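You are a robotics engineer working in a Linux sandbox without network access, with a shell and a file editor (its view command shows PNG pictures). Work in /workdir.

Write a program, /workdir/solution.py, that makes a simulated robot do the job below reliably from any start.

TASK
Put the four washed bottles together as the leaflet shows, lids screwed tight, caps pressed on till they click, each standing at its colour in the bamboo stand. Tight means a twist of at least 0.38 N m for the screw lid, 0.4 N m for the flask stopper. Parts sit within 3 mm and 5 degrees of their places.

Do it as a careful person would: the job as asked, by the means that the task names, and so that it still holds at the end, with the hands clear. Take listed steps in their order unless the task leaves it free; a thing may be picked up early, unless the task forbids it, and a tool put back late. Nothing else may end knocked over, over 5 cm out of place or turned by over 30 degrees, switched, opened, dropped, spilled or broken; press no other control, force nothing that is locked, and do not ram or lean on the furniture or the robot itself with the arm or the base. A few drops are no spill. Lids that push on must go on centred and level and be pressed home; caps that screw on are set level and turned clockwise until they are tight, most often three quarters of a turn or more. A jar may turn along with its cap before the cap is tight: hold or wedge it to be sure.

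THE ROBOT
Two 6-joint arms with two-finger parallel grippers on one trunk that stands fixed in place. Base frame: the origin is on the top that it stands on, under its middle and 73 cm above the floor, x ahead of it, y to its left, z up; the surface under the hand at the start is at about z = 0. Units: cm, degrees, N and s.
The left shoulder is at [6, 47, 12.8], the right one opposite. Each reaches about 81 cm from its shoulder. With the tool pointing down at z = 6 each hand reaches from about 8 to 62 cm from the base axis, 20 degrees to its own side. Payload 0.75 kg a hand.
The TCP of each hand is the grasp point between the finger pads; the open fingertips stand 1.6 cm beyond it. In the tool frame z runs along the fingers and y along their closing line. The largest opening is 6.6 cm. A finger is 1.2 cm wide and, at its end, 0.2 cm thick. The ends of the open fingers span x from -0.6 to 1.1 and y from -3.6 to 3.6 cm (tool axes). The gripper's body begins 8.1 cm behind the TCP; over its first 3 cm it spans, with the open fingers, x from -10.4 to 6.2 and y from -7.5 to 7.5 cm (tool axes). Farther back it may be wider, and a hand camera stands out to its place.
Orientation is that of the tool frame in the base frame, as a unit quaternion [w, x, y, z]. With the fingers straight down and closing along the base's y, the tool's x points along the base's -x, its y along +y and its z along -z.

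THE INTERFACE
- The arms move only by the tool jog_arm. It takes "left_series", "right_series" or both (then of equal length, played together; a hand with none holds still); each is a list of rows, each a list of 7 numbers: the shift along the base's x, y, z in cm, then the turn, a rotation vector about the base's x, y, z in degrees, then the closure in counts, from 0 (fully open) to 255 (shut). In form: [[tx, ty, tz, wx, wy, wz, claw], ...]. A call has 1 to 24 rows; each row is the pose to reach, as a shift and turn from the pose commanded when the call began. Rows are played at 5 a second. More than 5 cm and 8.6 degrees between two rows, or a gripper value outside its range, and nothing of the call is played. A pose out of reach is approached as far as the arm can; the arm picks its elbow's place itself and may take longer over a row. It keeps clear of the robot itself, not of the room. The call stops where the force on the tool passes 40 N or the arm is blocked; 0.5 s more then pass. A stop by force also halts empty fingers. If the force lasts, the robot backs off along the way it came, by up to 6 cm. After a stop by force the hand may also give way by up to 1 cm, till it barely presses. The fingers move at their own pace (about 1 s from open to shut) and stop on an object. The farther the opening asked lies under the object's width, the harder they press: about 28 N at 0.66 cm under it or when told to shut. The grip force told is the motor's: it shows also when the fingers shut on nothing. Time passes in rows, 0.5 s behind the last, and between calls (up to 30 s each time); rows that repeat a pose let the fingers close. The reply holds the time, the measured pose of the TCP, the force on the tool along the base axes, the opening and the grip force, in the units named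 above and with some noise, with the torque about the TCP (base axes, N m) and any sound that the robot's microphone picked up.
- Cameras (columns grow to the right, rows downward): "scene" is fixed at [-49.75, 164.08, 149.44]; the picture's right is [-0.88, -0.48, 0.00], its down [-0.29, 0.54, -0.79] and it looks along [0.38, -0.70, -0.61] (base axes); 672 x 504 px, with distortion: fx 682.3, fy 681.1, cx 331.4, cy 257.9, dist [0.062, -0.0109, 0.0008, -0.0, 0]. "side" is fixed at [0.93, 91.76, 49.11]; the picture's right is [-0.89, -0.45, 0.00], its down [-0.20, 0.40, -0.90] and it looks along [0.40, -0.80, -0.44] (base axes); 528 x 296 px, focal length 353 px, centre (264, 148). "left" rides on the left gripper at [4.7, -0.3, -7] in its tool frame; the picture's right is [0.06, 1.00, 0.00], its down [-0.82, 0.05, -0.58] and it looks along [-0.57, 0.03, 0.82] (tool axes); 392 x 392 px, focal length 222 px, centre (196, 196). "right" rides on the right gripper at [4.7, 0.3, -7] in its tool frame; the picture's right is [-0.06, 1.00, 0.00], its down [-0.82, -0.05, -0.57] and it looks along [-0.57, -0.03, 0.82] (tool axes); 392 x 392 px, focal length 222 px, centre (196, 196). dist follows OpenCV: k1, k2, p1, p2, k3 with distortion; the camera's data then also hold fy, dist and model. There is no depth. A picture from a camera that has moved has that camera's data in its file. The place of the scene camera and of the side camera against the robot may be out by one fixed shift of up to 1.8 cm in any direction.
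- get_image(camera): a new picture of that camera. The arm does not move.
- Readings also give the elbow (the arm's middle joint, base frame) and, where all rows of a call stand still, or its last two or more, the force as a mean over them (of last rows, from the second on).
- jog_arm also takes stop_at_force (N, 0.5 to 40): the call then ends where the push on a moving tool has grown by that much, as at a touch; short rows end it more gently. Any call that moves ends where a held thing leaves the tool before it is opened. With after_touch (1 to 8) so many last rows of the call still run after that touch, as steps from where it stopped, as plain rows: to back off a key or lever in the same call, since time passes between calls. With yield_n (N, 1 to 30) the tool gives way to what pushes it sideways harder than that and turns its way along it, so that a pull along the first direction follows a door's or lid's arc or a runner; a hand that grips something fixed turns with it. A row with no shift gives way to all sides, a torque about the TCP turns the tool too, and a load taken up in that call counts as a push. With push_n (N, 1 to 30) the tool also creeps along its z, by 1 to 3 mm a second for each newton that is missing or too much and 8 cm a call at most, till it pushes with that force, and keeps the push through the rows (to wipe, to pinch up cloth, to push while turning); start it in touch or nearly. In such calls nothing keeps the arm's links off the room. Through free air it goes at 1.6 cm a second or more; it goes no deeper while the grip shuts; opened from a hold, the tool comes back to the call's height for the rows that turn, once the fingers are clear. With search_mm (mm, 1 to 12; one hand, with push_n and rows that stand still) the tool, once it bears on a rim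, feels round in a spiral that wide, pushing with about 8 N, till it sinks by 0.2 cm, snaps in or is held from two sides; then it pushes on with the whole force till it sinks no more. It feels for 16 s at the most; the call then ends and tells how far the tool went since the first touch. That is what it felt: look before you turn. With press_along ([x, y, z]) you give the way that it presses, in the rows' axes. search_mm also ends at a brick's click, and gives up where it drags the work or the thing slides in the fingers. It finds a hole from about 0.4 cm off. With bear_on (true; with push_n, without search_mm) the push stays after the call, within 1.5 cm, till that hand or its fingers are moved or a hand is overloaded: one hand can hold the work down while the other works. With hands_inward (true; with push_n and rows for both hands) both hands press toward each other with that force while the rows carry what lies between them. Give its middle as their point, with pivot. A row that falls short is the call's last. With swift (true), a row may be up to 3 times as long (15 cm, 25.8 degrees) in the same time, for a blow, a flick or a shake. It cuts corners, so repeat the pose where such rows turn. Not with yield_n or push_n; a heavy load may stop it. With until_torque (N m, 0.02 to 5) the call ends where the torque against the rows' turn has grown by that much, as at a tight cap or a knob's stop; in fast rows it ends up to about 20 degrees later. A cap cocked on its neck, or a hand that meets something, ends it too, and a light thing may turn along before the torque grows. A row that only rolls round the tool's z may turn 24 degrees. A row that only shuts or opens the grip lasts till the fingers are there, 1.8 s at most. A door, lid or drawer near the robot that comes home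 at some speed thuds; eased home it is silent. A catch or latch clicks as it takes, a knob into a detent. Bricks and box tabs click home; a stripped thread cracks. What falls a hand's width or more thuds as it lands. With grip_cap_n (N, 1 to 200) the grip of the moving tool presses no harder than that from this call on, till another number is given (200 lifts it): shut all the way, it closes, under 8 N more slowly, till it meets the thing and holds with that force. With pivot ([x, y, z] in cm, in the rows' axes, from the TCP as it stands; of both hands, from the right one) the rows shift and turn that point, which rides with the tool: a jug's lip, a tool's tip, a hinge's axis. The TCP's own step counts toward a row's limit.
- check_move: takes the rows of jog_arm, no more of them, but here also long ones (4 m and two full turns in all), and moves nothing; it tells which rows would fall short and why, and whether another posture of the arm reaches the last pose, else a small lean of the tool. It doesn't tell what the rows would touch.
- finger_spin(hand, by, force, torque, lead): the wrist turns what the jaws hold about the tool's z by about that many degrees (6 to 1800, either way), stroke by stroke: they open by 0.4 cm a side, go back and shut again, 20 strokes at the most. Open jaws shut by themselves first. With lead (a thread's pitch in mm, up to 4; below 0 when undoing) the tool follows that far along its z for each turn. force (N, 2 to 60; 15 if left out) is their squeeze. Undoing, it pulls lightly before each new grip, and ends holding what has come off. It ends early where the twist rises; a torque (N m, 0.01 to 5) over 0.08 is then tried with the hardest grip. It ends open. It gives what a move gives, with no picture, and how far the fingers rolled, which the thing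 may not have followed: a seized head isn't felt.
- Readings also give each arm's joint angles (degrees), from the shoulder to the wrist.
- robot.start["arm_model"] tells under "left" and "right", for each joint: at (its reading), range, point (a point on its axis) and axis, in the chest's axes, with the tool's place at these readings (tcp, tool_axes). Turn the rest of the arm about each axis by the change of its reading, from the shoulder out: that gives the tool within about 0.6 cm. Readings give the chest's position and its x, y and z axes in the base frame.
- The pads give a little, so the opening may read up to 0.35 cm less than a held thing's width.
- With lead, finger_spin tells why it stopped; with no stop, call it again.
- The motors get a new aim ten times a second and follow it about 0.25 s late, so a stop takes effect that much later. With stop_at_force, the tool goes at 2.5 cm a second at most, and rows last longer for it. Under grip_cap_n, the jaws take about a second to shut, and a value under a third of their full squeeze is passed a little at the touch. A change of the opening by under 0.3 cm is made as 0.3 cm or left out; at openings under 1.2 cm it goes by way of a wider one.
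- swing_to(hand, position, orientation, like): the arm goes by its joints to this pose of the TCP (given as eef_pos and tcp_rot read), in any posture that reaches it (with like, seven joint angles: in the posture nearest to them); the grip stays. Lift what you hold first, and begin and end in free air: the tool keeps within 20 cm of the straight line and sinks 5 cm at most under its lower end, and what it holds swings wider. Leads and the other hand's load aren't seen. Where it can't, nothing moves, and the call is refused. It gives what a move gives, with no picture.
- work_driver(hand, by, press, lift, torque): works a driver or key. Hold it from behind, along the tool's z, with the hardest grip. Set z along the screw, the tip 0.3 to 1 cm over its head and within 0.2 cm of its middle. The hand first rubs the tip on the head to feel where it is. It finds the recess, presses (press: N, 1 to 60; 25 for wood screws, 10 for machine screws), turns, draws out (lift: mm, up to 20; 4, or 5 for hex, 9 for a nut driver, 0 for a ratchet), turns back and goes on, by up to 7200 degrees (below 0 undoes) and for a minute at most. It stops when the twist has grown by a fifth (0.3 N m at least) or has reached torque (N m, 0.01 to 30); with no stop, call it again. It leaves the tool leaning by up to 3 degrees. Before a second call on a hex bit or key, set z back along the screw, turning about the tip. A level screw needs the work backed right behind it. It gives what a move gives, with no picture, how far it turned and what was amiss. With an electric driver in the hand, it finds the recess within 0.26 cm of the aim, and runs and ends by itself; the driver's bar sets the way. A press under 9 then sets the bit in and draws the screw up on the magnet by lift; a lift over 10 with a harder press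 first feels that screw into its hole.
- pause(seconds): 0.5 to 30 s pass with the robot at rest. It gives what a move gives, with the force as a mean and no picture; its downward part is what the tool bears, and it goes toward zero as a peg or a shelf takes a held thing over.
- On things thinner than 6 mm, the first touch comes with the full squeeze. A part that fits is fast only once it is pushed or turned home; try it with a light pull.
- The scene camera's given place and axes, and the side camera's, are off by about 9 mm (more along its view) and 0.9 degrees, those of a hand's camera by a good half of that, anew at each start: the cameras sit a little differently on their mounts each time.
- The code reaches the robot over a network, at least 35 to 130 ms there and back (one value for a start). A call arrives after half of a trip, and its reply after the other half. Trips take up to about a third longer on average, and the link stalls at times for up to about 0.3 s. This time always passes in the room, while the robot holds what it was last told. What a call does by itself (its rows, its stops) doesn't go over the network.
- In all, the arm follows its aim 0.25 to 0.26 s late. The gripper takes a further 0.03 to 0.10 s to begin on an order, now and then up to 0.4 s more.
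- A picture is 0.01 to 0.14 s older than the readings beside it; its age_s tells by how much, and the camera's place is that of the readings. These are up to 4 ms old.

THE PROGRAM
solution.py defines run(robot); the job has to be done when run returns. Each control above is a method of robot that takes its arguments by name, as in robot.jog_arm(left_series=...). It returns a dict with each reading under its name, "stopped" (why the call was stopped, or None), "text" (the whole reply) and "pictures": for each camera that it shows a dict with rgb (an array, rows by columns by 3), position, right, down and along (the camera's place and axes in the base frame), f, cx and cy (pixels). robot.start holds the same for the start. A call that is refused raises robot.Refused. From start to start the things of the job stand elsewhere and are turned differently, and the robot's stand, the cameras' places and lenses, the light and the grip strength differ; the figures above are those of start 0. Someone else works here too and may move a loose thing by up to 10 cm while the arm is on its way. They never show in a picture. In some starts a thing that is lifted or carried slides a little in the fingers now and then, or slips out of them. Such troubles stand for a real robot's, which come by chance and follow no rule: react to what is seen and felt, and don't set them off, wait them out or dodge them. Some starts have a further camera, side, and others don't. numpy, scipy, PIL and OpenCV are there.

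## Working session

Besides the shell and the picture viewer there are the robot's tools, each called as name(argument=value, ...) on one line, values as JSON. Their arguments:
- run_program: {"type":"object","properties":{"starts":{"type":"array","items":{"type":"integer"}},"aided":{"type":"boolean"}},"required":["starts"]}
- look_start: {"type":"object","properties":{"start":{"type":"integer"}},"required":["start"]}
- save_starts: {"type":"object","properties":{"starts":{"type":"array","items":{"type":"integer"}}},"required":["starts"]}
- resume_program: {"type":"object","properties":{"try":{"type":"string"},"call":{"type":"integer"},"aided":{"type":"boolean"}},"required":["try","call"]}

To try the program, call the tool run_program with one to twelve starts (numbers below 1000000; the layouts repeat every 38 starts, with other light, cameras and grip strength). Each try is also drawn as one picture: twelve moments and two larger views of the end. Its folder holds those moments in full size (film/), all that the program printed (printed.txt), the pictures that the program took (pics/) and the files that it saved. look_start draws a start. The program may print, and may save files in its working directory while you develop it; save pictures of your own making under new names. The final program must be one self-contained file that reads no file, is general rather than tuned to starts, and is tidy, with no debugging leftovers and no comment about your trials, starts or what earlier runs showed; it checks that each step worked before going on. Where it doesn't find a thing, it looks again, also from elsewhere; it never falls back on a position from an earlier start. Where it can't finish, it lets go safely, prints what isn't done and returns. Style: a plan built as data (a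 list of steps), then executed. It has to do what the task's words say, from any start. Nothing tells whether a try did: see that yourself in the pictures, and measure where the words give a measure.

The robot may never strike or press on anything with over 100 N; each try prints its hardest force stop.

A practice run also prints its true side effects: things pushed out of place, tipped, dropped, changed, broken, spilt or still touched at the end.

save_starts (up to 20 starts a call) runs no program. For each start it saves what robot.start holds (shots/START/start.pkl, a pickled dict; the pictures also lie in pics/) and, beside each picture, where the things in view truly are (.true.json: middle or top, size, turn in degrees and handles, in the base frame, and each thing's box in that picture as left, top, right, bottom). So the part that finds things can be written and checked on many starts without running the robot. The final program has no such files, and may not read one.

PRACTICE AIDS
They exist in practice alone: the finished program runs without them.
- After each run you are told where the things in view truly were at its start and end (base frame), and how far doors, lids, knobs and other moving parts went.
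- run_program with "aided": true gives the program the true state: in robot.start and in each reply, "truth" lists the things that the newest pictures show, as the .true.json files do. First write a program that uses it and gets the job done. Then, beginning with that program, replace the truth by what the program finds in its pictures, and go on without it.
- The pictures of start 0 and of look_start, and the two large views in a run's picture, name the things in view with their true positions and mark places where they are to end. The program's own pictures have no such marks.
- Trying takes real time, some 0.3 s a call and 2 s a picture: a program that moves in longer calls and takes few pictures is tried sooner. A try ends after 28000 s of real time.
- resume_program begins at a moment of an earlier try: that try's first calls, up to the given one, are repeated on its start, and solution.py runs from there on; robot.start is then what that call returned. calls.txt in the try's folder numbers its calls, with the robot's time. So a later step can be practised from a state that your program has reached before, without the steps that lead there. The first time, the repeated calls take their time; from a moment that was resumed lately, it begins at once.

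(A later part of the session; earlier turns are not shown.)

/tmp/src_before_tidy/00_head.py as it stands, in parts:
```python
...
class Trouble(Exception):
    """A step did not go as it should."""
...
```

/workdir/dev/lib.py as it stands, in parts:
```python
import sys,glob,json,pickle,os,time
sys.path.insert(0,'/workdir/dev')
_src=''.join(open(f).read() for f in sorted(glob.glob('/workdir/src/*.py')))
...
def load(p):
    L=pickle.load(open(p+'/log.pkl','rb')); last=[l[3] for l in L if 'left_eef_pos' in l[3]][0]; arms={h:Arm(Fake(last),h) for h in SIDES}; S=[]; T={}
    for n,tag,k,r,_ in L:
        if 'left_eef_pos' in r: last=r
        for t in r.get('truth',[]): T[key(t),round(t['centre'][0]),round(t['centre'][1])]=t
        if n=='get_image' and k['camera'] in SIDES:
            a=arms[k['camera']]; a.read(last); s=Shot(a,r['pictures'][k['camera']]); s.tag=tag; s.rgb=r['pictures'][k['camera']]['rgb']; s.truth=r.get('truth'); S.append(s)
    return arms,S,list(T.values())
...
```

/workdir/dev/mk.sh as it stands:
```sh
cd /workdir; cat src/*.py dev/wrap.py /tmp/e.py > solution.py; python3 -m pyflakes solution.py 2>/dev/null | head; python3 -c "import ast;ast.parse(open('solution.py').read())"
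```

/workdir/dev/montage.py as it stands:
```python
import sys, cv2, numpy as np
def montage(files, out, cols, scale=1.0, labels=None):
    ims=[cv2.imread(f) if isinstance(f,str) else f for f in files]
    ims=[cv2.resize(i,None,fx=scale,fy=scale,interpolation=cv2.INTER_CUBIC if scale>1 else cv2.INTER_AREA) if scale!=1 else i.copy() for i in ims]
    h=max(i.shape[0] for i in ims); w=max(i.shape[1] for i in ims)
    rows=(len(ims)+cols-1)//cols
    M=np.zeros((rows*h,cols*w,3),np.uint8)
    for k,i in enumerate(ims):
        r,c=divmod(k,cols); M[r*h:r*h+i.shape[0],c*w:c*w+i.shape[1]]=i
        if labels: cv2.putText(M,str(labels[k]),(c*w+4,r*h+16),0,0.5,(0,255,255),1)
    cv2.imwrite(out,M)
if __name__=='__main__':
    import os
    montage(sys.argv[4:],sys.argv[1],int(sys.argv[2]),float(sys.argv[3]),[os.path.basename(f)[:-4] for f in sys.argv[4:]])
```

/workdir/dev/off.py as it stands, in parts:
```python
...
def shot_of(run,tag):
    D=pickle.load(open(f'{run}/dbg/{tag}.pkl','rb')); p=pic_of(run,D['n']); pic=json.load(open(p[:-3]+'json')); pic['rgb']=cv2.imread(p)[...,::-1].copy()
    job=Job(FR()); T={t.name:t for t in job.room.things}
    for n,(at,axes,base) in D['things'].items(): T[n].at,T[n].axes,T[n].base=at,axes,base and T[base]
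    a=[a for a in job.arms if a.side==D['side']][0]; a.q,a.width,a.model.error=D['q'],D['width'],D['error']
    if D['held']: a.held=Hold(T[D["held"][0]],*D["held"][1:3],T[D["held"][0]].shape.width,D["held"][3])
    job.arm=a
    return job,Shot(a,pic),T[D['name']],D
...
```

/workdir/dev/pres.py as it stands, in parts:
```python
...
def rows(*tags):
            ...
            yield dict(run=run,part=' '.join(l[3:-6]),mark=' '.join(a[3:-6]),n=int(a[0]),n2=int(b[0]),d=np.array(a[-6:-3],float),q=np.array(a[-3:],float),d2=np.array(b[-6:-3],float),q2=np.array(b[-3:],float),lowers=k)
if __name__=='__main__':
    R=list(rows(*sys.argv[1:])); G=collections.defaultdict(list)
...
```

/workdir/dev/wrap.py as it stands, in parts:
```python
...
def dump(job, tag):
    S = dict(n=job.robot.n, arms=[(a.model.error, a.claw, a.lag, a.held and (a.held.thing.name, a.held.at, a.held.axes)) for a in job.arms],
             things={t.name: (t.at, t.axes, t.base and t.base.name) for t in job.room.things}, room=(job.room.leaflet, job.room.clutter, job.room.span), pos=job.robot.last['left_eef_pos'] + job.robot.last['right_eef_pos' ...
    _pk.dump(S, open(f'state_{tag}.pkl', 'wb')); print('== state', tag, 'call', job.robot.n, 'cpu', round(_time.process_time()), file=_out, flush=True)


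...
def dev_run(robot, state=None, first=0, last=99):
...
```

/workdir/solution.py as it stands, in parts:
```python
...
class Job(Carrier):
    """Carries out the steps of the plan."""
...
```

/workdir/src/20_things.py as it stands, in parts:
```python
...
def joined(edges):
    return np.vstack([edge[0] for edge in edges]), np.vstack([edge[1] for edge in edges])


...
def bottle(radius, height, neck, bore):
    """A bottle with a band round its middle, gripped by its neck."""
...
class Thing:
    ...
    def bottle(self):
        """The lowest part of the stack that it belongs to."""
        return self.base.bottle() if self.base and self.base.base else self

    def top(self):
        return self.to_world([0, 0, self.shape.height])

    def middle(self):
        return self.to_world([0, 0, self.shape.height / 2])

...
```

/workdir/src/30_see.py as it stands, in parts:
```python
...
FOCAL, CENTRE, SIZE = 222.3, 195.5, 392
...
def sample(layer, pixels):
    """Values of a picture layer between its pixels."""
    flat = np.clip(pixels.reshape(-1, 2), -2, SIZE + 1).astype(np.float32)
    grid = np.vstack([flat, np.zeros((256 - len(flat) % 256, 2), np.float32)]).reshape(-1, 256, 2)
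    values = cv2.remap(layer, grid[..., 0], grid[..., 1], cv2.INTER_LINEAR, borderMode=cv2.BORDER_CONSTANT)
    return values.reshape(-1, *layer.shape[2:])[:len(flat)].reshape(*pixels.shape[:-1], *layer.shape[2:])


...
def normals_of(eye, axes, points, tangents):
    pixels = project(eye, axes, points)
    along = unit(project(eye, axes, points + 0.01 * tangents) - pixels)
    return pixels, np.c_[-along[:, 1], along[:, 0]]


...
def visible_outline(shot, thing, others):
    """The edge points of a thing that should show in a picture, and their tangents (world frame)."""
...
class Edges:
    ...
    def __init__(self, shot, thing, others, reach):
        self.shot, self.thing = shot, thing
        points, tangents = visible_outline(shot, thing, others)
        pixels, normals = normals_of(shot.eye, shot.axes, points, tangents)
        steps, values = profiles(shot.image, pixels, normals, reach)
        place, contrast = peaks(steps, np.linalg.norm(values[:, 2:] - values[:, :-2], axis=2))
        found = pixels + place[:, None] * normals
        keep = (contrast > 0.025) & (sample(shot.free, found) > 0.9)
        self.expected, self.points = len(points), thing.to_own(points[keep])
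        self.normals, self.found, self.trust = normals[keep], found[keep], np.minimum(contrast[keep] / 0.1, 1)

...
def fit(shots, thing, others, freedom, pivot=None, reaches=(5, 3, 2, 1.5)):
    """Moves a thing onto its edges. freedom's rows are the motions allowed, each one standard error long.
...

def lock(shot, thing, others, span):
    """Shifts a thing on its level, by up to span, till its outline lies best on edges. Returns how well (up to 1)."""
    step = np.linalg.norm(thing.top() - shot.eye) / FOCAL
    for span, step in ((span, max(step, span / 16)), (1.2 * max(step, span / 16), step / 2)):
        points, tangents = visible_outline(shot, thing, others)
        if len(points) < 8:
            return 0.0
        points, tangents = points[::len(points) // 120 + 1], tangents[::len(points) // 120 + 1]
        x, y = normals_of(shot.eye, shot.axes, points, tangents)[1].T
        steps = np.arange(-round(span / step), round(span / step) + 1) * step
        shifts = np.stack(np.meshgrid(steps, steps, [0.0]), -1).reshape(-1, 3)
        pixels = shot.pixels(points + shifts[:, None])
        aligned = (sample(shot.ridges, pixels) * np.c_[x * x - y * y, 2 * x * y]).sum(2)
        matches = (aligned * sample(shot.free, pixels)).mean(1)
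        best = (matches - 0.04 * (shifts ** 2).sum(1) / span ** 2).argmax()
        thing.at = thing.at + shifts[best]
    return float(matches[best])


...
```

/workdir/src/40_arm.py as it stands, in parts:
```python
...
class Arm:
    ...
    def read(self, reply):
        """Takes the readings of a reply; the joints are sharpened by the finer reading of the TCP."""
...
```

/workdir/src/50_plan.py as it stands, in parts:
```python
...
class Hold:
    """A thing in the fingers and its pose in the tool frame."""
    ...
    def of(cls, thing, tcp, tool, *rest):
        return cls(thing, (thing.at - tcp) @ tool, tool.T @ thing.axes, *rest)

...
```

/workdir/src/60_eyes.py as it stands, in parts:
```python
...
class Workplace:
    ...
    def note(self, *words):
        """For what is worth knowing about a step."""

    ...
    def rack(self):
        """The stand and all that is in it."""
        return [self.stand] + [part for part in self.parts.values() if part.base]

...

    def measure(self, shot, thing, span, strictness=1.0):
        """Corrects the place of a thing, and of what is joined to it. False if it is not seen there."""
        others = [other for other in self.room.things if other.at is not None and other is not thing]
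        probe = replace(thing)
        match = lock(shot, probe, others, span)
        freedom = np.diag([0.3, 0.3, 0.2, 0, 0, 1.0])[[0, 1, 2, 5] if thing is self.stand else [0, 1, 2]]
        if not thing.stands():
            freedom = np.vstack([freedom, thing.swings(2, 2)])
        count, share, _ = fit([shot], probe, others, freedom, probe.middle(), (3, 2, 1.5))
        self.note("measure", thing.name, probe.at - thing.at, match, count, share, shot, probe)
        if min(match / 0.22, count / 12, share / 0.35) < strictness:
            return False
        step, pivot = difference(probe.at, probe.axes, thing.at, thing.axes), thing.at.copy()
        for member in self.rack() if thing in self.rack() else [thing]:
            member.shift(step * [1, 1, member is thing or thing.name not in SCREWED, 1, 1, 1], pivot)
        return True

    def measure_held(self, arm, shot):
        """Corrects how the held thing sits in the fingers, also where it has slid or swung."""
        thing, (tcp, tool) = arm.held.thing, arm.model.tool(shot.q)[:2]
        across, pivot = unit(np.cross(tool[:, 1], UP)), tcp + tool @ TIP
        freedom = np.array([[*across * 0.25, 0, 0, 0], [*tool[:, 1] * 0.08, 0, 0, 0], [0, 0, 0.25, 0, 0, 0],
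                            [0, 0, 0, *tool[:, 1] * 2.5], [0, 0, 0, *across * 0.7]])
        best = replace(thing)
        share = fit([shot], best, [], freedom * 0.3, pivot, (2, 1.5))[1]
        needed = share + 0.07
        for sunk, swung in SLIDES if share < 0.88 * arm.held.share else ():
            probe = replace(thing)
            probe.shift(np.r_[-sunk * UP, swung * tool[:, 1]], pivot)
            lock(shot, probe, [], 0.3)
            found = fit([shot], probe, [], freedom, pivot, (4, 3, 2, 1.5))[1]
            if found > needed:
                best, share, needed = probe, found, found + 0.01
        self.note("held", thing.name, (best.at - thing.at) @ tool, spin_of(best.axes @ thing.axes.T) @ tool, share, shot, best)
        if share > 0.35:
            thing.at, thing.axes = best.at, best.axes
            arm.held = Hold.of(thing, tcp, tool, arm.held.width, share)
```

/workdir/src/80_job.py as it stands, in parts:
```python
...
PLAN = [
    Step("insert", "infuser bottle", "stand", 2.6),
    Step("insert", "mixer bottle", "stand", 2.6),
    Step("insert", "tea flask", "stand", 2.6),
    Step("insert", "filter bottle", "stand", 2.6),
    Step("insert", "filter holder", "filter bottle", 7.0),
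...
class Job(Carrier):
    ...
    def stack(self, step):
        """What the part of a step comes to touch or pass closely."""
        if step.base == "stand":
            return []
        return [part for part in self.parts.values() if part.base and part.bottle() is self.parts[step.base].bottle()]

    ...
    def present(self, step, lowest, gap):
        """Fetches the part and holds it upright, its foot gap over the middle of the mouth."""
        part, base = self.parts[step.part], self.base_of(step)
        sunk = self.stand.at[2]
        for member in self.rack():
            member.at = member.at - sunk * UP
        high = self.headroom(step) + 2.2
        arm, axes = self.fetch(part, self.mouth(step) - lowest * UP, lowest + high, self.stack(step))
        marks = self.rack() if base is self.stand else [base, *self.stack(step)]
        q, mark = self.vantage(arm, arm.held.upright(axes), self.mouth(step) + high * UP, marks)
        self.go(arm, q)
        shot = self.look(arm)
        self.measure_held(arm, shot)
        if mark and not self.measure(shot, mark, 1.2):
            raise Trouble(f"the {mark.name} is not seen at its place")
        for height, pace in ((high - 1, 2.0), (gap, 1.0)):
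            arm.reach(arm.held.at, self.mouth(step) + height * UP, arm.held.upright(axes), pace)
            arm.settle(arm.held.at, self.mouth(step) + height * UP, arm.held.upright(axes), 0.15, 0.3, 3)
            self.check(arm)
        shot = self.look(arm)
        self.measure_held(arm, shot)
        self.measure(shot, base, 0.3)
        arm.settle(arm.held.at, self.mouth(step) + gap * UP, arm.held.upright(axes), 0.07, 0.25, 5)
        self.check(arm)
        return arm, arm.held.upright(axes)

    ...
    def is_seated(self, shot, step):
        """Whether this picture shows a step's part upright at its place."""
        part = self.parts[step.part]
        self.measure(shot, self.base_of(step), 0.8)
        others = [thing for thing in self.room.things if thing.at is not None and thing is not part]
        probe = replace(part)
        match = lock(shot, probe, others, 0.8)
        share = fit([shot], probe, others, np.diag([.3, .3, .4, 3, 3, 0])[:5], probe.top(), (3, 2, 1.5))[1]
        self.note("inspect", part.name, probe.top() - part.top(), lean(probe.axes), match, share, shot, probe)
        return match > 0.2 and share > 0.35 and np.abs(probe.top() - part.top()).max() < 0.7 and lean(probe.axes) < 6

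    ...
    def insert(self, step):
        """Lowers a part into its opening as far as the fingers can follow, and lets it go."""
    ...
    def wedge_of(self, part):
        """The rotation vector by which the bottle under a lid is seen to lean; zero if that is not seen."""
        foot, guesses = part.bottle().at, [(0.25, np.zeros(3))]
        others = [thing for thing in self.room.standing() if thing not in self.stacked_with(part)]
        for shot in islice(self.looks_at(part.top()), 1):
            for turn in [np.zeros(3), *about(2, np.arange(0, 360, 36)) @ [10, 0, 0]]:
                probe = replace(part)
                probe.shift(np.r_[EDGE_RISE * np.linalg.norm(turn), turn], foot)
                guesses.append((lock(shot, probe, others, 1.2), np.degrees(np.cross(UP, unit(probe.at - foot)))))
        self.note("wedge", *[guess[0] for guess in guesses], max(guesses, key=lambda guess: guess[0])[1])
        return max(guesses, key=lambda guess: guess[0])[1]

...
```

View /tmp/m.png

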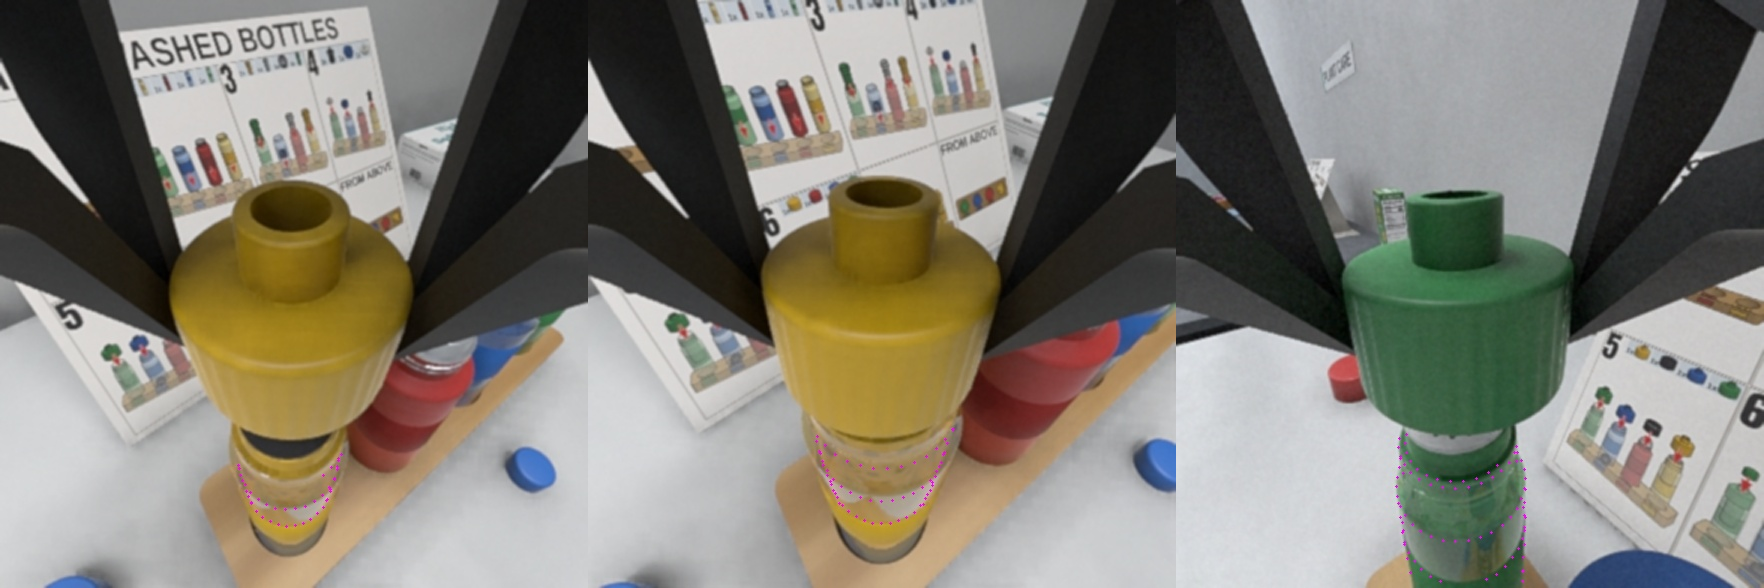

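```bash
cd /workdir; cat dev/lib.py; nproc; cat > dev/amb.py <<'E'
import sys; sys.path.insert(0,'/workdir/dev')
from off import *
import pres, collections
from multiprocessing import Pool
def lock2(shot, things, others, span):
    step = np.linalg.norm(things[0].top() - shot.eye) / FOCAL
    for span, step in ((span, max(step, span / 16)), (1.2 * max(step, span / 16), step / 2)):
        points, tangents = joined([visible_outline(shot, thing, others+things) for thing in things])
        if len(points) < 8:
            return 0.0
        points, tangents = points[::len(points) // 160 + 1], tangents[::len(points) // 160 + 1]
        x, y = normals_of(shot.eye, shot.axes, points, tangents)[1].T
        steps = np.arange(-round(span / step), round(span / step) + 1) * step
        shifts = np.stack(np.meshgrid(steps, steps, [0.0]), -1).reshape(-1, 3)
        pixels = shot.pixels(points + shifts[:, None])
        aligned = (sample(shot.ridges, pixels) * np.c_[x * x - y * y, 2 * x * y]).sum(2)
        matches = (aligned * sample(shot.free, pixels)).mean(1)
        best = (matches - 0.04 * (shifts ** 2).sum(1) / span ** 2).argmax()
        for thing in things: thing.at = thing.at + shifts[best]
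    return float(matches[best])
def one(r):
    cv2.setNumThreads(1)
    job,shot,mark,D=shot_of(r['run'],'%04d_measure'%r['n'])
    rng=np.random.default_rng(r['n']); rack=job.rack(); out=[]
    base={t:t.at.copy() for t in rack}
    ref=r['d']*0 if (r['run'].endswith('79') and r['n']==357) else r['d']
    ref=np.array([.33,.02,0]) if (r['run'].endswith('79') and r['n']==357) else ref
    for k in range(5):
        off=np.zeros(3) if k==0 else ref+np.r_[rng.normal(size=2)*.35,0]
        res=[]
        for mode in range(3):
            for t in rack: t.at=base[t]+off*[1,1,0]
            if mode==0: grp=[mark]
            elif mode==1: grp=[mark]+[t for t in rack if t is not mark and mark.base and t.base and t.bottle() is mark.bottle()]
            else: grp=[mark]+[t for t in rack if t is not mark]
            others=[t for t in job.room.things if t.at is not None and t not in grp]
            P=[replace(t) for t in grp]
            m=lock2(shot,P,others,1.2); lk=P[0].at.copy()
            freedom=np.diag([0.3,0.3,0.2,0,0,1.0])[[0,1,2,5] if mark is job.stand else [0,1,2]]
            c,s,_=fit([shot],P[0],others+P[1:],freedom,P[0].middle(),(3,2,1.5))
            res.append((np.hypot(*(P[0].at-base[mark]-ref)[:2]),m,c,s))
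        out.append(res)
    return r,np.array(out)
if __name__=='__main__':
    R=[r for r in pres.rows('035','037','039') if r['mark']!='stand']
    with Pool(4) as p: O=p.map(one,R,4)
    pickle.dump(O,open('/tmp/amb.pkl','wb'))
    G=collections.defaultdict(list)
    for r,o in O: G[r['part'],r['mark']].append(o)
    for k,v in G.items():
        v=np.concatenate(v); print(k,len(v),'wrong',(v[:,:,0]>.3).sum(0),'p90',np.percentile(v[:,:,0],90,0).round(2),'min match',v[:,:,1].min(0).round(2))
E
time python3 dev/amb.py
```

```text
import sys,glob,json,pickle,os,time
sys.path.insert(0,'/workdir/dev')
_src=''.join(open(f).read() for f in sorted(glob.glob('/workdir/src/*.py')))
open('/tmp/built.py','w').write(_src); exec(compile(_src,'/tmp/built.py','exec'))
from montage import montage
np.set_printoptions(precision=2,suppress=True,linewidth=190,floatmode='fixed',sign=' ')
def key(t):
    n=t['name']
    if n=='screw lid': n={5.6:'green lid',5.8:'blue lid',5.4:'yellow lid'}.get(t['size'][0],n)
    return n
def tours():
    D={}
    for p in sorted(glob.glob('/workdir/runs/01[56]_start*'))+sorted(glob.glob('/workdir/tours/*')):
        if os.path.exists(p+'/log.pkl'): D[int(p.split('start')[1])]=p
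    return dict(sorted(D.items()))
class Fake:
    def __init__(s,r): s.start=r
def load(p):
    L=pickle.load(open(p+'/log.pkl','rb')); last=[l[3] for l in L if 'left_eef_pos' in l[3]][0]; arms={h:Arm(Fake(last),h) for h in SIDES}; S=[]; T={}
    for n,tag,k,r,_ in L:
        if 'left_eef_pos' in r: last=r
        for t in r.get('truth',[]): T[key(t),round(t['centre'][0]),round(t['centre'][1])]=t
        if n=='get_image' and k['camera'] in SIDES:
            a=arms[k['camera']]; a.read(last); s=Shot(a,r['pictures'][k['camera']]); s.tag=tag; s.rgb=r['pictures'][k['camera']]['rgb']; s.truth=r.get('truth'); S.append(s)
    return arms,S,list(T.values())
def draw(shot,things,scale=1,others=None,crop=None):
    im=cv2.resize((255*np.clip(shot.image[...,::-1]*.75,0,1)**.8).astype(np.uint8),None,fx=scale,fy=scale,interpolation=cv2.INTER_CUBIC)
    for t in things:
        if t.at is None: continue
        for u in shot.pixels(visible_outline(shot,t,others if others is not None else [o for o in things if o.at is not None])[0]): cv2.circle(im,tuple(((u+.5)*scale).astype(int)),1 if scale>1.5 else 0,(255,0,255),-1)
    return np.ascontiguousarray(im[::-1,::-1])
2
('filter holder', 'filter bottle') 125 wrong [ 0  0  0] p90 [ 0.01  0.01  0.03] min match [ 0.35  0.35  0.35]
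('tea basket', 'tea flask') 125 wrong [ 0  0  0] p90 [ 0.01  0.01  0.02] min match [ 0.47  0.47  0.38]
('wire ball', 'mixer bottle') 125 wrong [ 0  0  0] p90 [ 0.01  0.01  0.03] min match [ 0.49  0.49  0.33]
('fruit basket', 'infuser bottle') 125 wrong [ 0  0  0] p90 [ 0.01  0.01  0.02] min match [ 0.34  0.34  0.34]
('carbon filter', 'filter holder') 125 wrong [ 0  0  6] p90 [ 0.01  0.01  0.17] min match [ 0.54  0.46  0.37]
('strainer', 'mixer bottle') 125 wrong [ 0  0  0] p90 [ 0.01  0.01  0.04] min match [ 0.37  0.37  0.29]
('pip sieve', 'fruit basket') 125 wrong [ 0  0  0] p90 [ 0.02  0.02  0.02] min match [ 0.52  0.48  0.40]
('yellow lid', 'carbon filter') 35 wrong [ 3  5  5] p90 [ 0.02  0.36  0.36] min match [ 0.49  0.47  0.47]
('stopper', 'tea flask') 120 wrong [ 0  0  0] p90 [ 0.01  0.01  0.01] min match [ 0.45  0.45  0.34]
('blue lid', 'mixer bottle') 110 wrong [ 0  1  0] p90 [ 0.02  0.02  0.05] min match [ 0.39  0.25  0.33]
('green lid', 'infuser bottle') 85 wrong [ 1  0  0] p90 [ 0.03  0.04  0.02] min match [ 0.28  0.36  0.38]
('yellow cap', 'yellow lid') 115 wrong [ 0  0  0] p90 [ 0.01  0.01  0.03] min match [ 0.47  0.44  0.32]
('red cup', 'stopper') 115 wrong [ 0  0  0] p90 [ 0.03  0.01  0.01] min match [ 0.53  0.43  0.40]
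('blue cap', 'blue lid') 120 wrong [ 1  1  1] p90 [ 0.01  0.01  0.02] min match [ 0.26  0.31  0.21]
('green cap', 'green lid') 115 wrong [ 0  0  0] p90 [ 0.02  0.02  0.05] min match [ 0.37  0.38  0.37]
('tea flask', 'mixer bottle') 15 wrong [ 0  0  0] p90 [ 0.01  0.01  0.01] min match [ 0.38  0.38  0.38]
('yellow lid', 'filter bottle') 90 wrong [ 8  6  5] p90 [ 0.05  0.03  0.04] min match [ 0.38  0.37  0.29]
('mixer bottle', 'infuser bottle') 15 wrong [ 0  0  0] p90 [ 0.03  0.03  0.03] min match [ 0.38  0.38  0.38]
('green lid', 'pip sieve') 35 wrong [ 2  0  5] p90 [ 0.07  0.07  0.33] min match [ 0.34  0.35  0.37]
('blue lid', 'strainer') 5 wrong [ 0  0  0] p90 [ 0.02  0.01  0.01] min match [ 0.55  0.63  0.45]
real	1m54.331s
user	3m41.946s
sys	0m2.874s
```

```bash
cd /workdir; python3 - <<'E'
import pickle,numpy as np
np.set_printoptions(precision=2,suppress=True,linewidth=190)
O=pickle.load(open('/tmp/amb.pkl','rb'))
for r,o in O:
    if (o[:,:2,0]>.3).any(): print(r['run'][14:],r['n'],r['part'],'/',r['mark'],r['d'],r['d2'],r['lowers'],'\n   ',o[:,0,0],o[:,1,0],o[:,2,0],'m',o[0,:,1],'cnt',o[0,:,2])
E
```

```text
035_start55 392 yellow lid / carbon filter [-0.21  0.21  0.12] [ 0.26 -0.24  0.06] 4 
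    [0.   0.01 0.36 0.36 0.36] [0.36 0.36 0.35 0.36 0.37] [0.36 0.36 0.35 0.36 0.37] m [0.55 0.54 0.54] cnt [35.24 26.49 26.49]
035_start57 325 yellow lid / filter bottle [ 0.01 -0.12  0.02] [0.02 0.03 0.02] 1 
    [0.   0.   0.77 0.77 0.76] [0.   0.   0.   0.   0.77] [0.   0.   0.   0.01 0.  ] m [0.45 0.48 0.46] cnt [42.05 40.17 42.24]
035_start59 618 green lid / pip sieve [-0.27  0.27  0.18] [ 0.18 -0.24  0.02] 3 
    [0.01 0.01 0.32 0.01 0.01] [0.01 0.02 0.01 0.01 0.01] [0.32 0.33 0.33 0.33 0.33] m [0.37 0.39 0.45] cnt [71.96 70.95 60.98]
037_start67 588 green lid / infuser bottle [-0.12  0.03 -0.12] [ 0.03 -0.01  0.06] 1 
    [0.01 0.01 0.02 0.01 1.71] [0.14 0.14 0.14 0.13 0.14] [0.01 0.01 0.01 0.01 0.01] m [0.54 0.48 0.5 ] cnt [39.   18.79 27.91]
037_start67 755 blue cap / blue lid [-0.1   0.15 -0.02] [-0.02  0.02 -0.  ] 2 
    [0.   0.33 0.   0.   0.  ] [0.01 0.33 0.01 0.01 0.  ] [0.01 0.33 0.01 0.01 0.01] m [0.6  0.57 0.49] cnt [65.27 65.94 64.34]
037_start74 522 blue lid / mixer bottle [ 0.04 -0.1   0.07] [ 0.01  0.03 -0.06] 1 
    [0.01 0.01 0.03 0.06 0.01] [0.01 0.01 0.01 0.8  0.01] [0.04 0.01 0.01 0.01 0.01] m [0.58 0.58 0.51] cnt [38.   38.   34.44]
037_start75 686 green lid / pip sieve [0.03 0.07 0.05] [0.02 0.04 0.02] 1 
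    [0.01 0.95 0.01 0.01 0.02] [0.01 0.01 0.01 0.01 0.01] [0.01 0.01 0.01 0.01 0.01] m [0.58 0.53 0.53] cnt [35.4  35.85 35.85]
039_start79 357 yellow lid / filter bottle [ 0.65 -0.57  0.02] [ 0.05 -0.07  0.12] 15 
    [0.67 0.67 0.66 0.68 0.66] [0.32 0.32 0.32 0.68 0.32] [0.32 0.32 0.32 0.32 0.32] m [0.51 0.43 0.46] cnt [31.61 33.36 33.36]
```

```bash
cd /workdir; python3 - <<'E'
s=open('dev/amb.py').read()
s=s.replace("""    ref=r['d']*0 if (r['run'].endswith('79') and r['n']==357) else r['d']
    ref=np.array([.33,.02,0]) if (r['run'].endswith('79') and r['n']==357) else ref
""","""    ref=np.zeros(3) if (r['run'].endswith('79') and r['n']==357) else r['d']+r['d2']
""")
s=s.replace("for mode in range(3):","for mode in (0,2,3,4):")
s=s.replace("m=lock2(shot,P,others,1.2); lk=P[0].at.copy()","""m=lock2(shot,P,others,1.2); lk=P[0].at.copy()
            if mode==3: m=lock2(shot,P[:1],others+P[1:],0.3)
            if mode==4:
                Q=[p for p,t in zip(P,grp) if t is mark or (mark.base and t.base and t.bottle() is mark.bottle())]
                m=lock2(shot,Q,others+[p for p in P if p not in Q],0.4)""")
s=s.replace("Pool(4)","Pool(2)")
open('dev/amb.py','w').write(s)
E
time python3 dev/amb.py; python3 - <<'E'
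import pickle,numpy as np
np.set_printoptions(precision=2,suppress=True,linewidth=190)
O=pickle.load(open('/tmp/amb.pkl','rb'))
for r,o in O:
    if (o[:,1:,0]>.3).any(): print(r['run'][14:],r['n'],r['part'],'/',r['mark'],r['d'],r['d2'],r['lowers'],'\n   ',o[:,0,0],o[:,1,0],o[:,2,0],o[:,3,0])
E
```

```text
('filter holder', 'filter bottle') 125 wrong [ 0  0  0  0] p90 [ 0.13  0.13  0.13  0.13] min match [ 0.36  0.35  0.36  0.36]
('tea basket', 'tea flask') 125 wrong [ 0  0  0  0] p90 [ 0.13  0.13  0.13  0.13] min match [ 0.47  0.38  0.47  0.47]
('wire ball', 'mixer bottle') 125 wrong [ 0  0  0  0] p90 [ 0.07  0.08  0.07  0.07] min match [ 0.49  0.30  0.49  0.49]
('fruit basket', 'infuser bottle') 125 wrong [ 0  0  0  0] p90 [ 0.08  0.08  0.08  0.08] min match [ 0.34  0.33  0.34  0.34]
('carbon filter', 'filter holder') 125 wrong [ 0  6  0  0] p90 [ 0.07  0.17  0.07  0.07] min match [ 0.53  0.37  0.55  0.46]
('strainer', 'mixer bottle') 125 wrong [ 0  0  0  0] p90 [ 0.06  0.11  0.06  0.06] min match [ 0.37  0.29  0.36  0.36]
('pip sieve', 'fruit basket') 125 wrong [ 0  0  0  0] p90 [ 0.06  0.07  0.06  0.06] min match [ 0.52  0.39  0.55  0.48]
('yellow lid', 'carbon filter') 35 wrong [ 5  0  3  0] p90 [ 0.35  0.24  0.24  0.24] min match [ 0.45  0.47  0.50  0.47]
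('stopper', 'tea flask') 120 wrong [ 0  0  0  0] p90 [ 0.10  0.11  0.11  0.11] min match [ 0.45  0.35  0.45  0.45]
('blue lid', 'mixer bottle') 110 wrong [ 0  1  0  0] p90 [ 0.06  0.07  0.06  0.06] min match [ 0.40  0.33  0.45  0.49]
('green lid', 'infuser bottle') 85 wrong [ 1  0  0  0] p90 [ 0.08  0.08  0.08  0.10] min match [ 0.28  0.39  0.47  0.45]
('yellow cap', 'yellow lid') 115 wrong [ 0  0  0  0] p90 [ 0.09  0.10  0.09  0.09] min match [ 0.47  0.31  0.47  0.44]
('red cup', 'stopper') 115 wrong [ 0  0  0  0] p90 [ 0.16  0.15  0.15  0.15] min match [ 0.51  0.40  0.53  0.42]
('blue cap', 'blue lid') 120 wrong [ 1  1  0  0] p90 [ 0.08  0.10  0.08  0.09] min match [ 0.25  0.20  0.46  0.42]
('green cap', 'green lid') 115 wrong [ 0  0  0  0] p90 [ 0.09  0.09  0.09  0.09] min match [ 0.38  0.37  0.38  0.39]
('tea flask', 'mixer bottle') 15 wrong [ 0  0  0  0] p90 [ 0.12  0.12  0.12  0.12] min match [ 0.36  0.36  0.36  0.38]
('yellow lid', 'filter bottle') 90 wrong [ 7  0  0  0] p90 [ 0.15  0.14  0.14  0.14] min match [ 0.38  0.40  0.39  0.42]
('mixer bottle', 'infuser bottle') 15 wrong [ 0  0  0  0] p90 [ 0.15  0.15  0.15  0.15] min match [ 0.38  0.38  0.38  0.38]
('green lid', 'pip sieve') 35 wrong [ 1  0  0  0] p90 [ 0.22  0.13  0.13  0.28] min match [ 0.37  0.37  0.36  0.35]
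('blue lid', 'strainer') 5 wrong [ 0  1  0  0] p90 [ 0.04  0.21  0.04  0.04] min match [ 0.55  0.38  0.60  0.61]
035_start55 392 yellow lid / carbon filter [-0.21  0.21  0.12] [ 0.26 -0.24  0.06] 4 
    [0.36 0.35 0.36 0.35 0.35] [0.13 0.13 0.13 0.13 0.13] [0.13 0.36 0.35 0.13 0.35] [0.13 0.13 0.13 0.13 0.13]
035_start59 272 carbon filter / filter holder [-0.07 -0.21  0.09] [-0.01 -0.03  0.01] 2 
    [0.02 0.02 0.03 0.02 0.02] [0.35 0.36 0.34 0.34 0.39] [0.03 0.03 0.03 0.03 0.03] [0.02 0.02 0.02 0.02 0.02]
035_start63 500 blue lid / strainer [-0.02  0.09  0.01] [-0.04 -0.   -0.01] 1 
    [0.04 0.04 0.04 0.04 0.04] [0.04 0.04 0.04 0.32 0.04] [0.04 0.04 0.04 0.04 0.04] [0.04 0.04 0.04 0.04 0.04]
035_start66 278 carbon filter / filter holder [-0.3  -0.1   0.09] [-0.01 -0.04  0.03] 2 
    [0.04 0.04 0.05 0.05 0.05] [0.05 0.4  0.05 0.05 0.05] [0.05 0.05 0.05 0.05 0.05] [0.05 0.05 0.05 0.05 0.05]
037_start67 755 blue cap / blue lid [-0.1   0.15 -0.02] [-0.02  0.02 -0.  ] 2 
    [0.03 0.3  0.02 0.03 0.03] [0.04 0.31 0.04 0.04 0.04] [0.03 0.02 0.03 0.03 0.03] [0.03 0.04 0.04 0.03 0.04]
037_start76 562 blue lid / mixer bottle [ 0.03 -0.02  0.09] [-0.05  0.03  0.06] 1 
    [0.06 0.06 0.06 0.06 0.06] [0.06 0.3  0.06 0.07 0.29] [0.06 0.07 0.07 0.07 0.07] [0.06 0.06 0.06 0.06 0.06]
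real	3m8.290s
user	6m5.962s
sys	0m4.602s
```

```bash
cd /workdir; cat > /tmp/h.py <<'E'
import sys,glob,numpy as np
np.set_printoptions(precision=2,suppress=True,linewidth=190)
R=[]
for run in sorted(sum([glob.glob(f'/workdir/runs/{a}_start*') for a in ('035','037','039')],[])):
    L=[l.split('|')[0].replace('[',' ').replace(']',' ').split() for l in open(run+'/notes.txt')]
    L=[l for l in L if len(l)>2 and l[0].isdigit()]
    for i,l in enumerate(L):
        if l[2]=='lower' and L[i-1][2]=='measure' and L[i-2][2]=='held':
            k=0
            while L[i+k][2]=='lower': k+=1
            b=L[i-2]; a=L[i-4] if L[i-3][2]=='measure' else L[i-3]
            R.append((run[14:],b[0],' '.join(b[3:-7]),float(a[-1]),float(b[-1]),np.array(b[-7:-4],float),np.array(b[-4:-1],float),np.array(a[-7:-4],float),np.array(a[-4:-1],float),k))
r=np.array([x[4]/x[3] for x in R]); print(len(R),np.percentile(r,[0,.5,1,2,5,50]))
sw=np.array([np.linalg.norm(x[6]) for x in R]); print(np.percentile(sw,[50,90,99,100]))
for x in R:
    if x[4]/x[3]<.85 or np.linalg.norm(x[6])>2.5 or x[4]<.45 or x[-1]>4: print(*x)
E
python3 /tmp/h.py; sed -n '/^class Hold/,/^class Room/p' src/50_plan.py | head -60
```

```text
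464 [0.6  0.78 0.85 0.87 0.89 0.98]
[ 0.1   0.26  2.63 11.99]
035_start55 927 yellow cap 0.94 0.9 [ 0.01 -0.   -0.02] [ 0.    0.08 -0.  ] [ 0.01  0.   -0.01] [ 0.01 -0.22 -0.  ] 7
035_start58 475 stopper 0.8 0.59 [ 0.02  0.01 -0.03] [-0.05  0.12  0.03] [-0.02  0.02  0.03] [-0.01 -0.38  0.01] 1
035_start58 781 yellow cap 0.94 0.83 [ 0.03 -0.   -0.02] [-0.01 -0.19  0.  ] [-0.    0.   -0.01] [-0.   -0.11  0.  ] 5
035_start59 321 pip sieve 0.87 0.82 [ 0.17 -0.01  0.05] [0.17 6.07 0.  ] [ 0.02 -0.   -0.02] [ 0.    0.13 -0.  ] 1
035_start60 905 green cap 0.9 0.91 [ 0.1  -0.   -0.12] [ 0.04  3.17 -0.01] [-0.09 -0.    0.12] [ 0.03 -3.72 -0.01] 5
037_start71 755 blue cap 0.98 0.83 [ 0.    0.   -0.01] [-0.    0.12  0.  ] [ 0.04 -0.01 -0.04] [ 0.01 -0.03 -0.  ] 2
037_start71 778 green cap 0.93 0.71 [ 0.03 -0.   -0.11] [-0.   -0.12 -0.  ] [-0.33  0.01  0.07] [ -0.01 -11.8   -0.  ] 3
037_start72 675 green lid 0.8 0.65 [-0.    0.01 -0.02] [-0.07 -0.37  0.07] [-0.02 -0.    0.03] [ 0.   -0.52 -0.  ] 1
037_start73 655 green lid 0.72 0.7 [ 0.12 -0.03 -0.09] [ 0.19  1.04 -0.22] [0. 0. 0.] [ 0.02  0.05 -0.02] 15
037_start73 906 blue cap 0.93 0.92 [ 0.01  0.01 -0.02] [-0.01  0.15  0.  ] [ 0.02 -0.01 -0.01] [ 0.02 -0.15 -0.  ] 11
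037_start75 244 wire ball 0.77 0.76 [-0.32  0.1   0.13] [-0.01 -6.02  0.  ] [ 0. -0. -0.] [-0. -0.  0.] 1
037_start76 217 wire ball 0.82 0.84 [0.08 0.13 0.3 ] [-0.   11.99  0.  ] [ 0.28 -0.08 -0.17] [ 0.  6. -0.] 1
037_start76 889 blue cap 0.96 0.96 [ 0.01 -0.   -0.01] [-0.01  0.2   0.  ] [ 0.01  0.   -0.  ] [-0.02 -0.03  0.01] 15
039_start79 360 yellow lid 0.67 0.4 [ 0.15  0.   -0.02] [-0.76  4.22  0.12] [ 0.01 -0.01  0.  ] [ 0.11  0.21 -0.02] 15
class Hold:
    """A thing in the fingers and its pose in the tool frame."""
    thing: Thing
    at: np.ndarray
    axes: np.ndarray
    width: float
    share: float = 0.85  # of its outline that was found in the last picture

    @classmethod
    def of(cls, thing, tcp, tool, *rest):
        return cls(thing, (thing.at - tcp) @ tool, tool.T @ thing.axes, *rest)

    def upright(self, tool, axis=UP):
        """The tool axes nearest to these with which the thing is upright, or points along another axis."""
        return spin(np.degrees(np.cross(tool @ self.axes[:, 2], axis))) @ tool

    def carry(self, tcp, tool):
        self.thing.at, self.thing.axes = tcp + tool @ self.at, tool @ self.axes

    def balls(self):
        shape = self.thing.shape
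        points = np.vstack([ring(max(shape.radius_at(z) - 0.3, 0), z, 7)[0]
                            for z in np.linspace(0.35, shape.height - 0.35, int(shape.height / 3) + 2)])
        return np.c_[points @ self.axes.T + self.at, np.full(len(points), 0.35)]


def outside(*gaps):
    """Distance from a convex body, given how far a point lies beyond each of its faces."""
    gaps = np.stack(np.broadcast_arrays(*gaps))
    return np.linalg.norm(np.maximum(gaps, 0), axis=0) + np.minimum(gaps.max(0), 0)


def arm_balls(model, q, width, hold=None):
    """Centres (poses x balls x 3) and radii of the balls that cover an arm; the last seven are its links."""
    fingers = [FINGER * [1, way, 1, 1] + [0, way * width / 2, 0, 0] for way in (-1, 1)]
    balls = np.vstack(fingers + [BODY] + ([hold.balls()] if hold else []))
    tcp, axes, elbow, wrist = model.tool(np.atleast_2d(q))
    links = [wrist + (elbow - wrist) * part for part in (0.2, 0.4, 0.6, 0.8, 1)]
    links += [elbow + (SHOULDER[model.side] - elbow) * part for part in (0.25, 0.5)]
    centres = np.concatenate([balls[:, :3] @ np.swapaxes(axes, 1, 2) + tcp[:, None], np.stack(links, 1)], 1)
    return centres, np.r_[balls[:, 3], np.full(7, 4.5)]


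class Room:
```

```bash
cd /workdir; grep -n "lock(" src/*.py dev/wrap.py; cat > /tmp/ed.py <<'E'
def sub(f,*pairs):
    p='/workdir/src/'+f; s=open(p).read()
    for a,b in pairs:
        assert s.count(a)==1,(f,a,s.count(a))
        s=s.replace(a,b)
    open(p,'w').write(s)
E
python3 - <<'E'
exec(open('/tmp/ed.py').read())
sub('30_see.py',
('''def lock(shot, thing, others, span):
    """Shifts a thing on its level, by up to span, till its outline lies best on edges. Returns how well (up to 1)."""
    step = np.linalg.norm(thing.top() - shot.eye) / FOCAL
''','''def lock(shot, things, others, span):
    """Shifts things on their level, by up to span, till their outline lies best on edges. Returns how well (to 1)."""
    step = min(np.linalg.norm(thing.top() - shot.eye) for thing in things) / FOCAL
'''),
('''        points, tangents = visible_outline(shot, thing, others)
        if len(points) < 8:
            return 0.0
        points, tangents = points[::len(points) // 120 + 1], tangents[::len(points) // 120 + 1]
''','''        points, tangents = joined([visible_outline(shot, thing, [*things, *others]) for thing in things])
        if len(points) < 8:
            return 0.0
        stride = len(points) // (120 if len(things) == 1 else 160) + 1
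        points, tangents = points[::stride], tangents[::stride]
'''),
('''        thing.at = thing.at + shifts[best]
''','''        for thing in things:
            thing.at = thing.at + shifts[best]
'''))
sub('60_eyes.py',
('match = lock(shot, probe, others, span)','match = lock(shot, [probe], others, span)'),
('lock(shot, probe, [], 0.3)','lock(shot, [probe], [], 0.3)'),
('''    def measure(self, shot, thing, span, strictness=1.0):
''','''    def lock_rack(self, shot, members, span):
        """Shifts the rack by the joint outline of these members, which is harder to mistake than that of one."""
        others = [thing for thing in self.room.things if thing.at is not None and thing not in members]
        probes = [replace(member) for member in members]
        lock(shot, probes, others, span)
        shift = probes[0].at - members[0].at
        self.note("rack", shift)
        for member in self.rack():
            member.at = member.at + shift

    def measure(self, shot, thing, span, strictness=1.0):
'''),
('''        """Corrects how the held thing sits in the fingers, also where it has slid or swung."""
''','''        """Corrects how the held thing sits in the fingers, also where it has slid or swung. Returns how well it fits."""
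'''.replace("Corrects how the held thing sits in the fingers, also where it has slid or swung. Returns how well it fits.","Corrects how the held thing sits in the fingers, also if it has slid or swung. Returns how well it fits.")),
('''            arm.held = Hold.of(thing, tcp, tool, arm.held.width, share)
''','''            arm.held = Hold.of(thing, tcp, tool, arm.held.width, share)
        return share
'''))
sub('80_job.py',
('match = lock(shot, probe, others, 0.8)','match = lock(shot, [probe], others, 0.8)'),
('lock(shot, probe, others, 1.2)','lock(shot, [probe], others, 1.2)'),
('''        self.measure_held(arm, shot)
        if mark and not self.measure(shot, mark, 1.2):
            raise Trouble(f"the {mark.name} is not seen at its place")
''','''        seen = self.measure_held(arm, shot)
        if mark:
            self.lock_rack(shot, self.rack(), 1.2)
            self.lock_rack(shot, self.stack(step) or [mark], 0.4)
            if not self.measure(shot, mark, 0.2):
                raise Trouble(f"the {mark.name} is not seen at its place")
'''),
('''        self.measure_held(arm, shot)
        self.measure(shot, base, 0.3)
''','''        if self.measure_held(arm, shot) < 0.68 * seen:
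            raise Trouble(f"the {part.name} has shifted in the fingers")
        self.measure(shot, base, 0.3)
'''))
E
grep -n "lock(" src/*.py; awk 'length>120{print FILENAME": "FNR}' src/*.py
```

```text
src/30_see.py:219:def lock(shot, thing, others, span):
src/35_find.py:71:    return lock(shot, thing, others, 0.2)
src/35_find.py:90:        matches = [lock(views[k][0], probe, others, 1.5) for k, probe in zip(chosen, probes)]
src/60_eyes.py:222:        match = lock(shot, probe, others, span)
src/60_eyes.py:247:            lock(shot, probe, [], 0.3)
src/80_job.py:138:        match = lock(shot, probe, others, 0.8)
src/80_job.py:319:                guesses.append((lock(shot, probe, others, 1.2), np.degrees(np.cross(UP, unit(probe.at - foot)))))
src/30_see.py:219:def lock(shot, things, others, span):
src/35_find.py:71:    return lock(shot, thing, others, 0.2)
src/35_find.py:90:        matches = [lock(views[k][0], probe, others, 1.5) for k, probe in zip(chosen, probes)]
src/60_eyes.py:222:        lock(shot, probes, others, span)
src/60_eyes.py:232:        match = lock(shot, [probe], others, span)
src/60_eyes.py:257:            lock(shot, [probe], [], 0.3)
src/80_job.py:142:        match = lock(shot, [probe], others, 0.8)
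src/80_job.py:323:                guesses.append((lock(shot, [probe], others, 1.2), np.degrees(np.cross(UP, unit(probe.at - foot)))))
src/60_eyes.py: 261
src/70_hands.py: 123
src/80_job.py: 276
```

```bash
cd /workdir; python3 - <<'E'
exec(open('/tmp/ed.py').read())
sub('35_find.py',('lock(shot, thing, others, 0.2)','lock(shot, [thing], others, 0.2)'),('lock(views[k][0], probe, others, 1.5)','lock(views[k][0], [probe], others, 1.5)'))
sub('30_see.py',('''        stride = len(points) // (120 if len(things) == 1 else 160) + 1
        points, tangents = points[::stride], tangents[::stride]
''','''        points, tangents = points[::len(points) // 140 + 1], tangents[::len(points) // 140 + 1]
'''))
E
cat > /tmp/t.py <<'E'
import sys; sys.path.insert(0,'/workdir/dev')
from off import *
import pres, collections
from multiprocessing import Pool
def one(r):
    cv2.setNumThreads(1)
    job,shot,mark,D=shot_of(r['run'],'%04d_measure'%r['n'])
    rng=np.random.default_rng(r['n']+1); rack=job.rack(); out=[]
    base={t:(t.at.copy(),t.axes.copy()) for t in rack}
    ref=np.zeros(3) if (r['run'].endswith('79') and r['n']==357) else r['d']+r['d2']
    step=[s for s in PLAN if s.part==r['part']][0]
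    for k in range(3):
        off=np.zeros(3) if k==0 else ref+np.r_[rng.normal(size=2)*.4,0]
        for t in rack: t.at,t.axes=base[t][0]+off*[1,1,0],base[t][1]
        job.lock_rack(shot,job.rack(),1.2); job.lock_rack(shot,job.stack(step) or [mark],.4)
        ok=job.measure(shot,mark,.2)
        out.append((np.hypot(*(mark.at-base[mark][0]-ref)[:2]),ok))
    return r,np.array(out)
if __name__=='__main__':
    R=list(pres.rows('035','037','039'))
    with Pool(2) as p: O=p.map(one,R,4)
    v=np.concatenate([o for r,o in O]); print(len(v),np.percentile(v[:,0],[50,90,99,100]),(v[:,1]==0).sum())
    for r,o in O:
        if (o[:,0]>.25).any() or not o[:,1].all(): print(r['run'][14:],r['n'],r['part'],'/',r['mark'],r['d'],r['d2'],r['lowers'],o.T.ravel())
E
time python3 /tmp/t.py
```

```text
1392 [ 0.04  0.11  0.19  0.29] 0
035_start59 618 green lid / pip sieve [-0.27  0.27  0.18] [ 0.18 -0.24  0.02] 3 [ 0.29  0.29  0.29  1.00  1.00  1.00]
real	0m52.895s
user	1m42.582s
sys	0m1.338s
```

```bash
cd /workdir; cat > /tmp/e.py <<'E'
_m = Job.measure; _k = []
def _bad(self, shot, thing, span, strictness=1.0):
    ok = _m(self, shot, thing, span, strictness)
    if span == 0.2 and not _k:
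        _k.append(1)
        for m in self.rack(): m.at = m.at + [0.7, -0.6, 0]
    return ok
Job.measure = _bad
def run(robot): dev_run(robot, '/workdir/runs/039_start79/state_12.pkl', first=12, last=13)
E
sh dev/mk.sh; grep -n "^ATTEMPTS" solution.py
```

```text
1886:ATTEMPTS = 6
```

resume_program(try="039_start79", call=343, aided=true)

```text
start 79: the program ran to its end; ended at 1032 s after 502 calls; force stops 0; side effects: none; picture: runs/040_start79/film.png
truly, at the start (base frame, cm): bamboo bottle stand middle [36.9, 5.4, 1.7], turned 86.0 degrees; infuser bottle middle [52.0, 33.8, 8.0], turned 2.0 degrees; fruit basket middle [24.9, 8.4, 4.9], turned -18.0 degrees; pip sieve middle [7.6, 24.6, 1.3], turned -79.0 degrees; mixer bottle middle [50.1, -35.8, 7.5], turned 65.0 degrees; wire mixing ball middle [17.7, 13.9, 1.8], turned -157.0 degrees; strainer middle [34.4, -31.3, 1.3], turned -88.0 degrees; tea flask middle [22.4, 60.2, 8.3], turned -37.0 degrees; tea basket middle [28.5, 39.9, 3.6], turned 18.0 degrees; filter bottle middle [44.8, -19.7, 8.5], turned -96.0 degrees; filter holder middle [61.8, 41.2, 4.1], turned 105.0 degrees; carbon filter middle [36.9, -21.7, 2.6], turned -49.0 degrees; screw lid middle [15.7, -9.6, 2.3], turned -108.0 degrees; spout cap middle [19.7, 24.7, 1.0], turned -73.0 degrees; screw lid middle [41.0, 33.7, 2.2], turned -150.0 degrees; spout cap middle [27.3, 1.3, 1.0], turned 116.0 degrees
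truly, at the end (base frame, cm): bamboo bottle stand middle [36.9, 5.4, 1.7], turned 86.0 degrees; infuser bottle middle [35.7, -8.1, 8.8], turned -42.0 degrees; fruit basket middle [35.8, -8.0, 13.2], turned -38.0 degrees; pip sieve middle [35.7, -8.0, 18.4], turned -56.0 degrees; mixer bottle middle [36.4, 1.0, 8.3], turned 109.0 degrees; wire mixing ball middle [36.1, 1.3, 3.1], turned -80.0 degrees; strainer middle [36.3, 1.0, 15.7], turned -59.0 degrees; tea flask middle [36.7, 9.9, 9.1], turned -129.0 degrees; tea basket middle [36.7, 9.9, 14.9], turned -16.0 degrees; filter bottle middle [37.6, 18.8, 9.3], turned -30.0 degrees; filter holder middle [37.6, 18.8, 14.9], turned 61.0 degrees; carbon filter middle [37.5, 18.8, 18.0], turned 4.0 degrees; screw lid middle [15.7, -9.6, 2.3], turned -108.0 degrees; spout cap middle [19.7, 24.7, 1.0], turned -73.0 degrees; screw lid middle [41.0, 33.7, 2.2], turned -150.0 degrees; spout cap middle [27.3, 1.3, 1.0], turned 116.0 degrees
Trouble: the yellow lid has shifted in the fingers.
The yellow lid is not seen to sit right.
Trouble: the yellow lid is not seen on its bottle.
Trouble: the yellow lid was not found.
Trouble: the yellow lid was not found.
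Trouble: the yellow lid was not found.
Trouble: the yellow lid was not found.
842 {step.part}")
<run_path>.Trouble: gave up on the yellow lid
```

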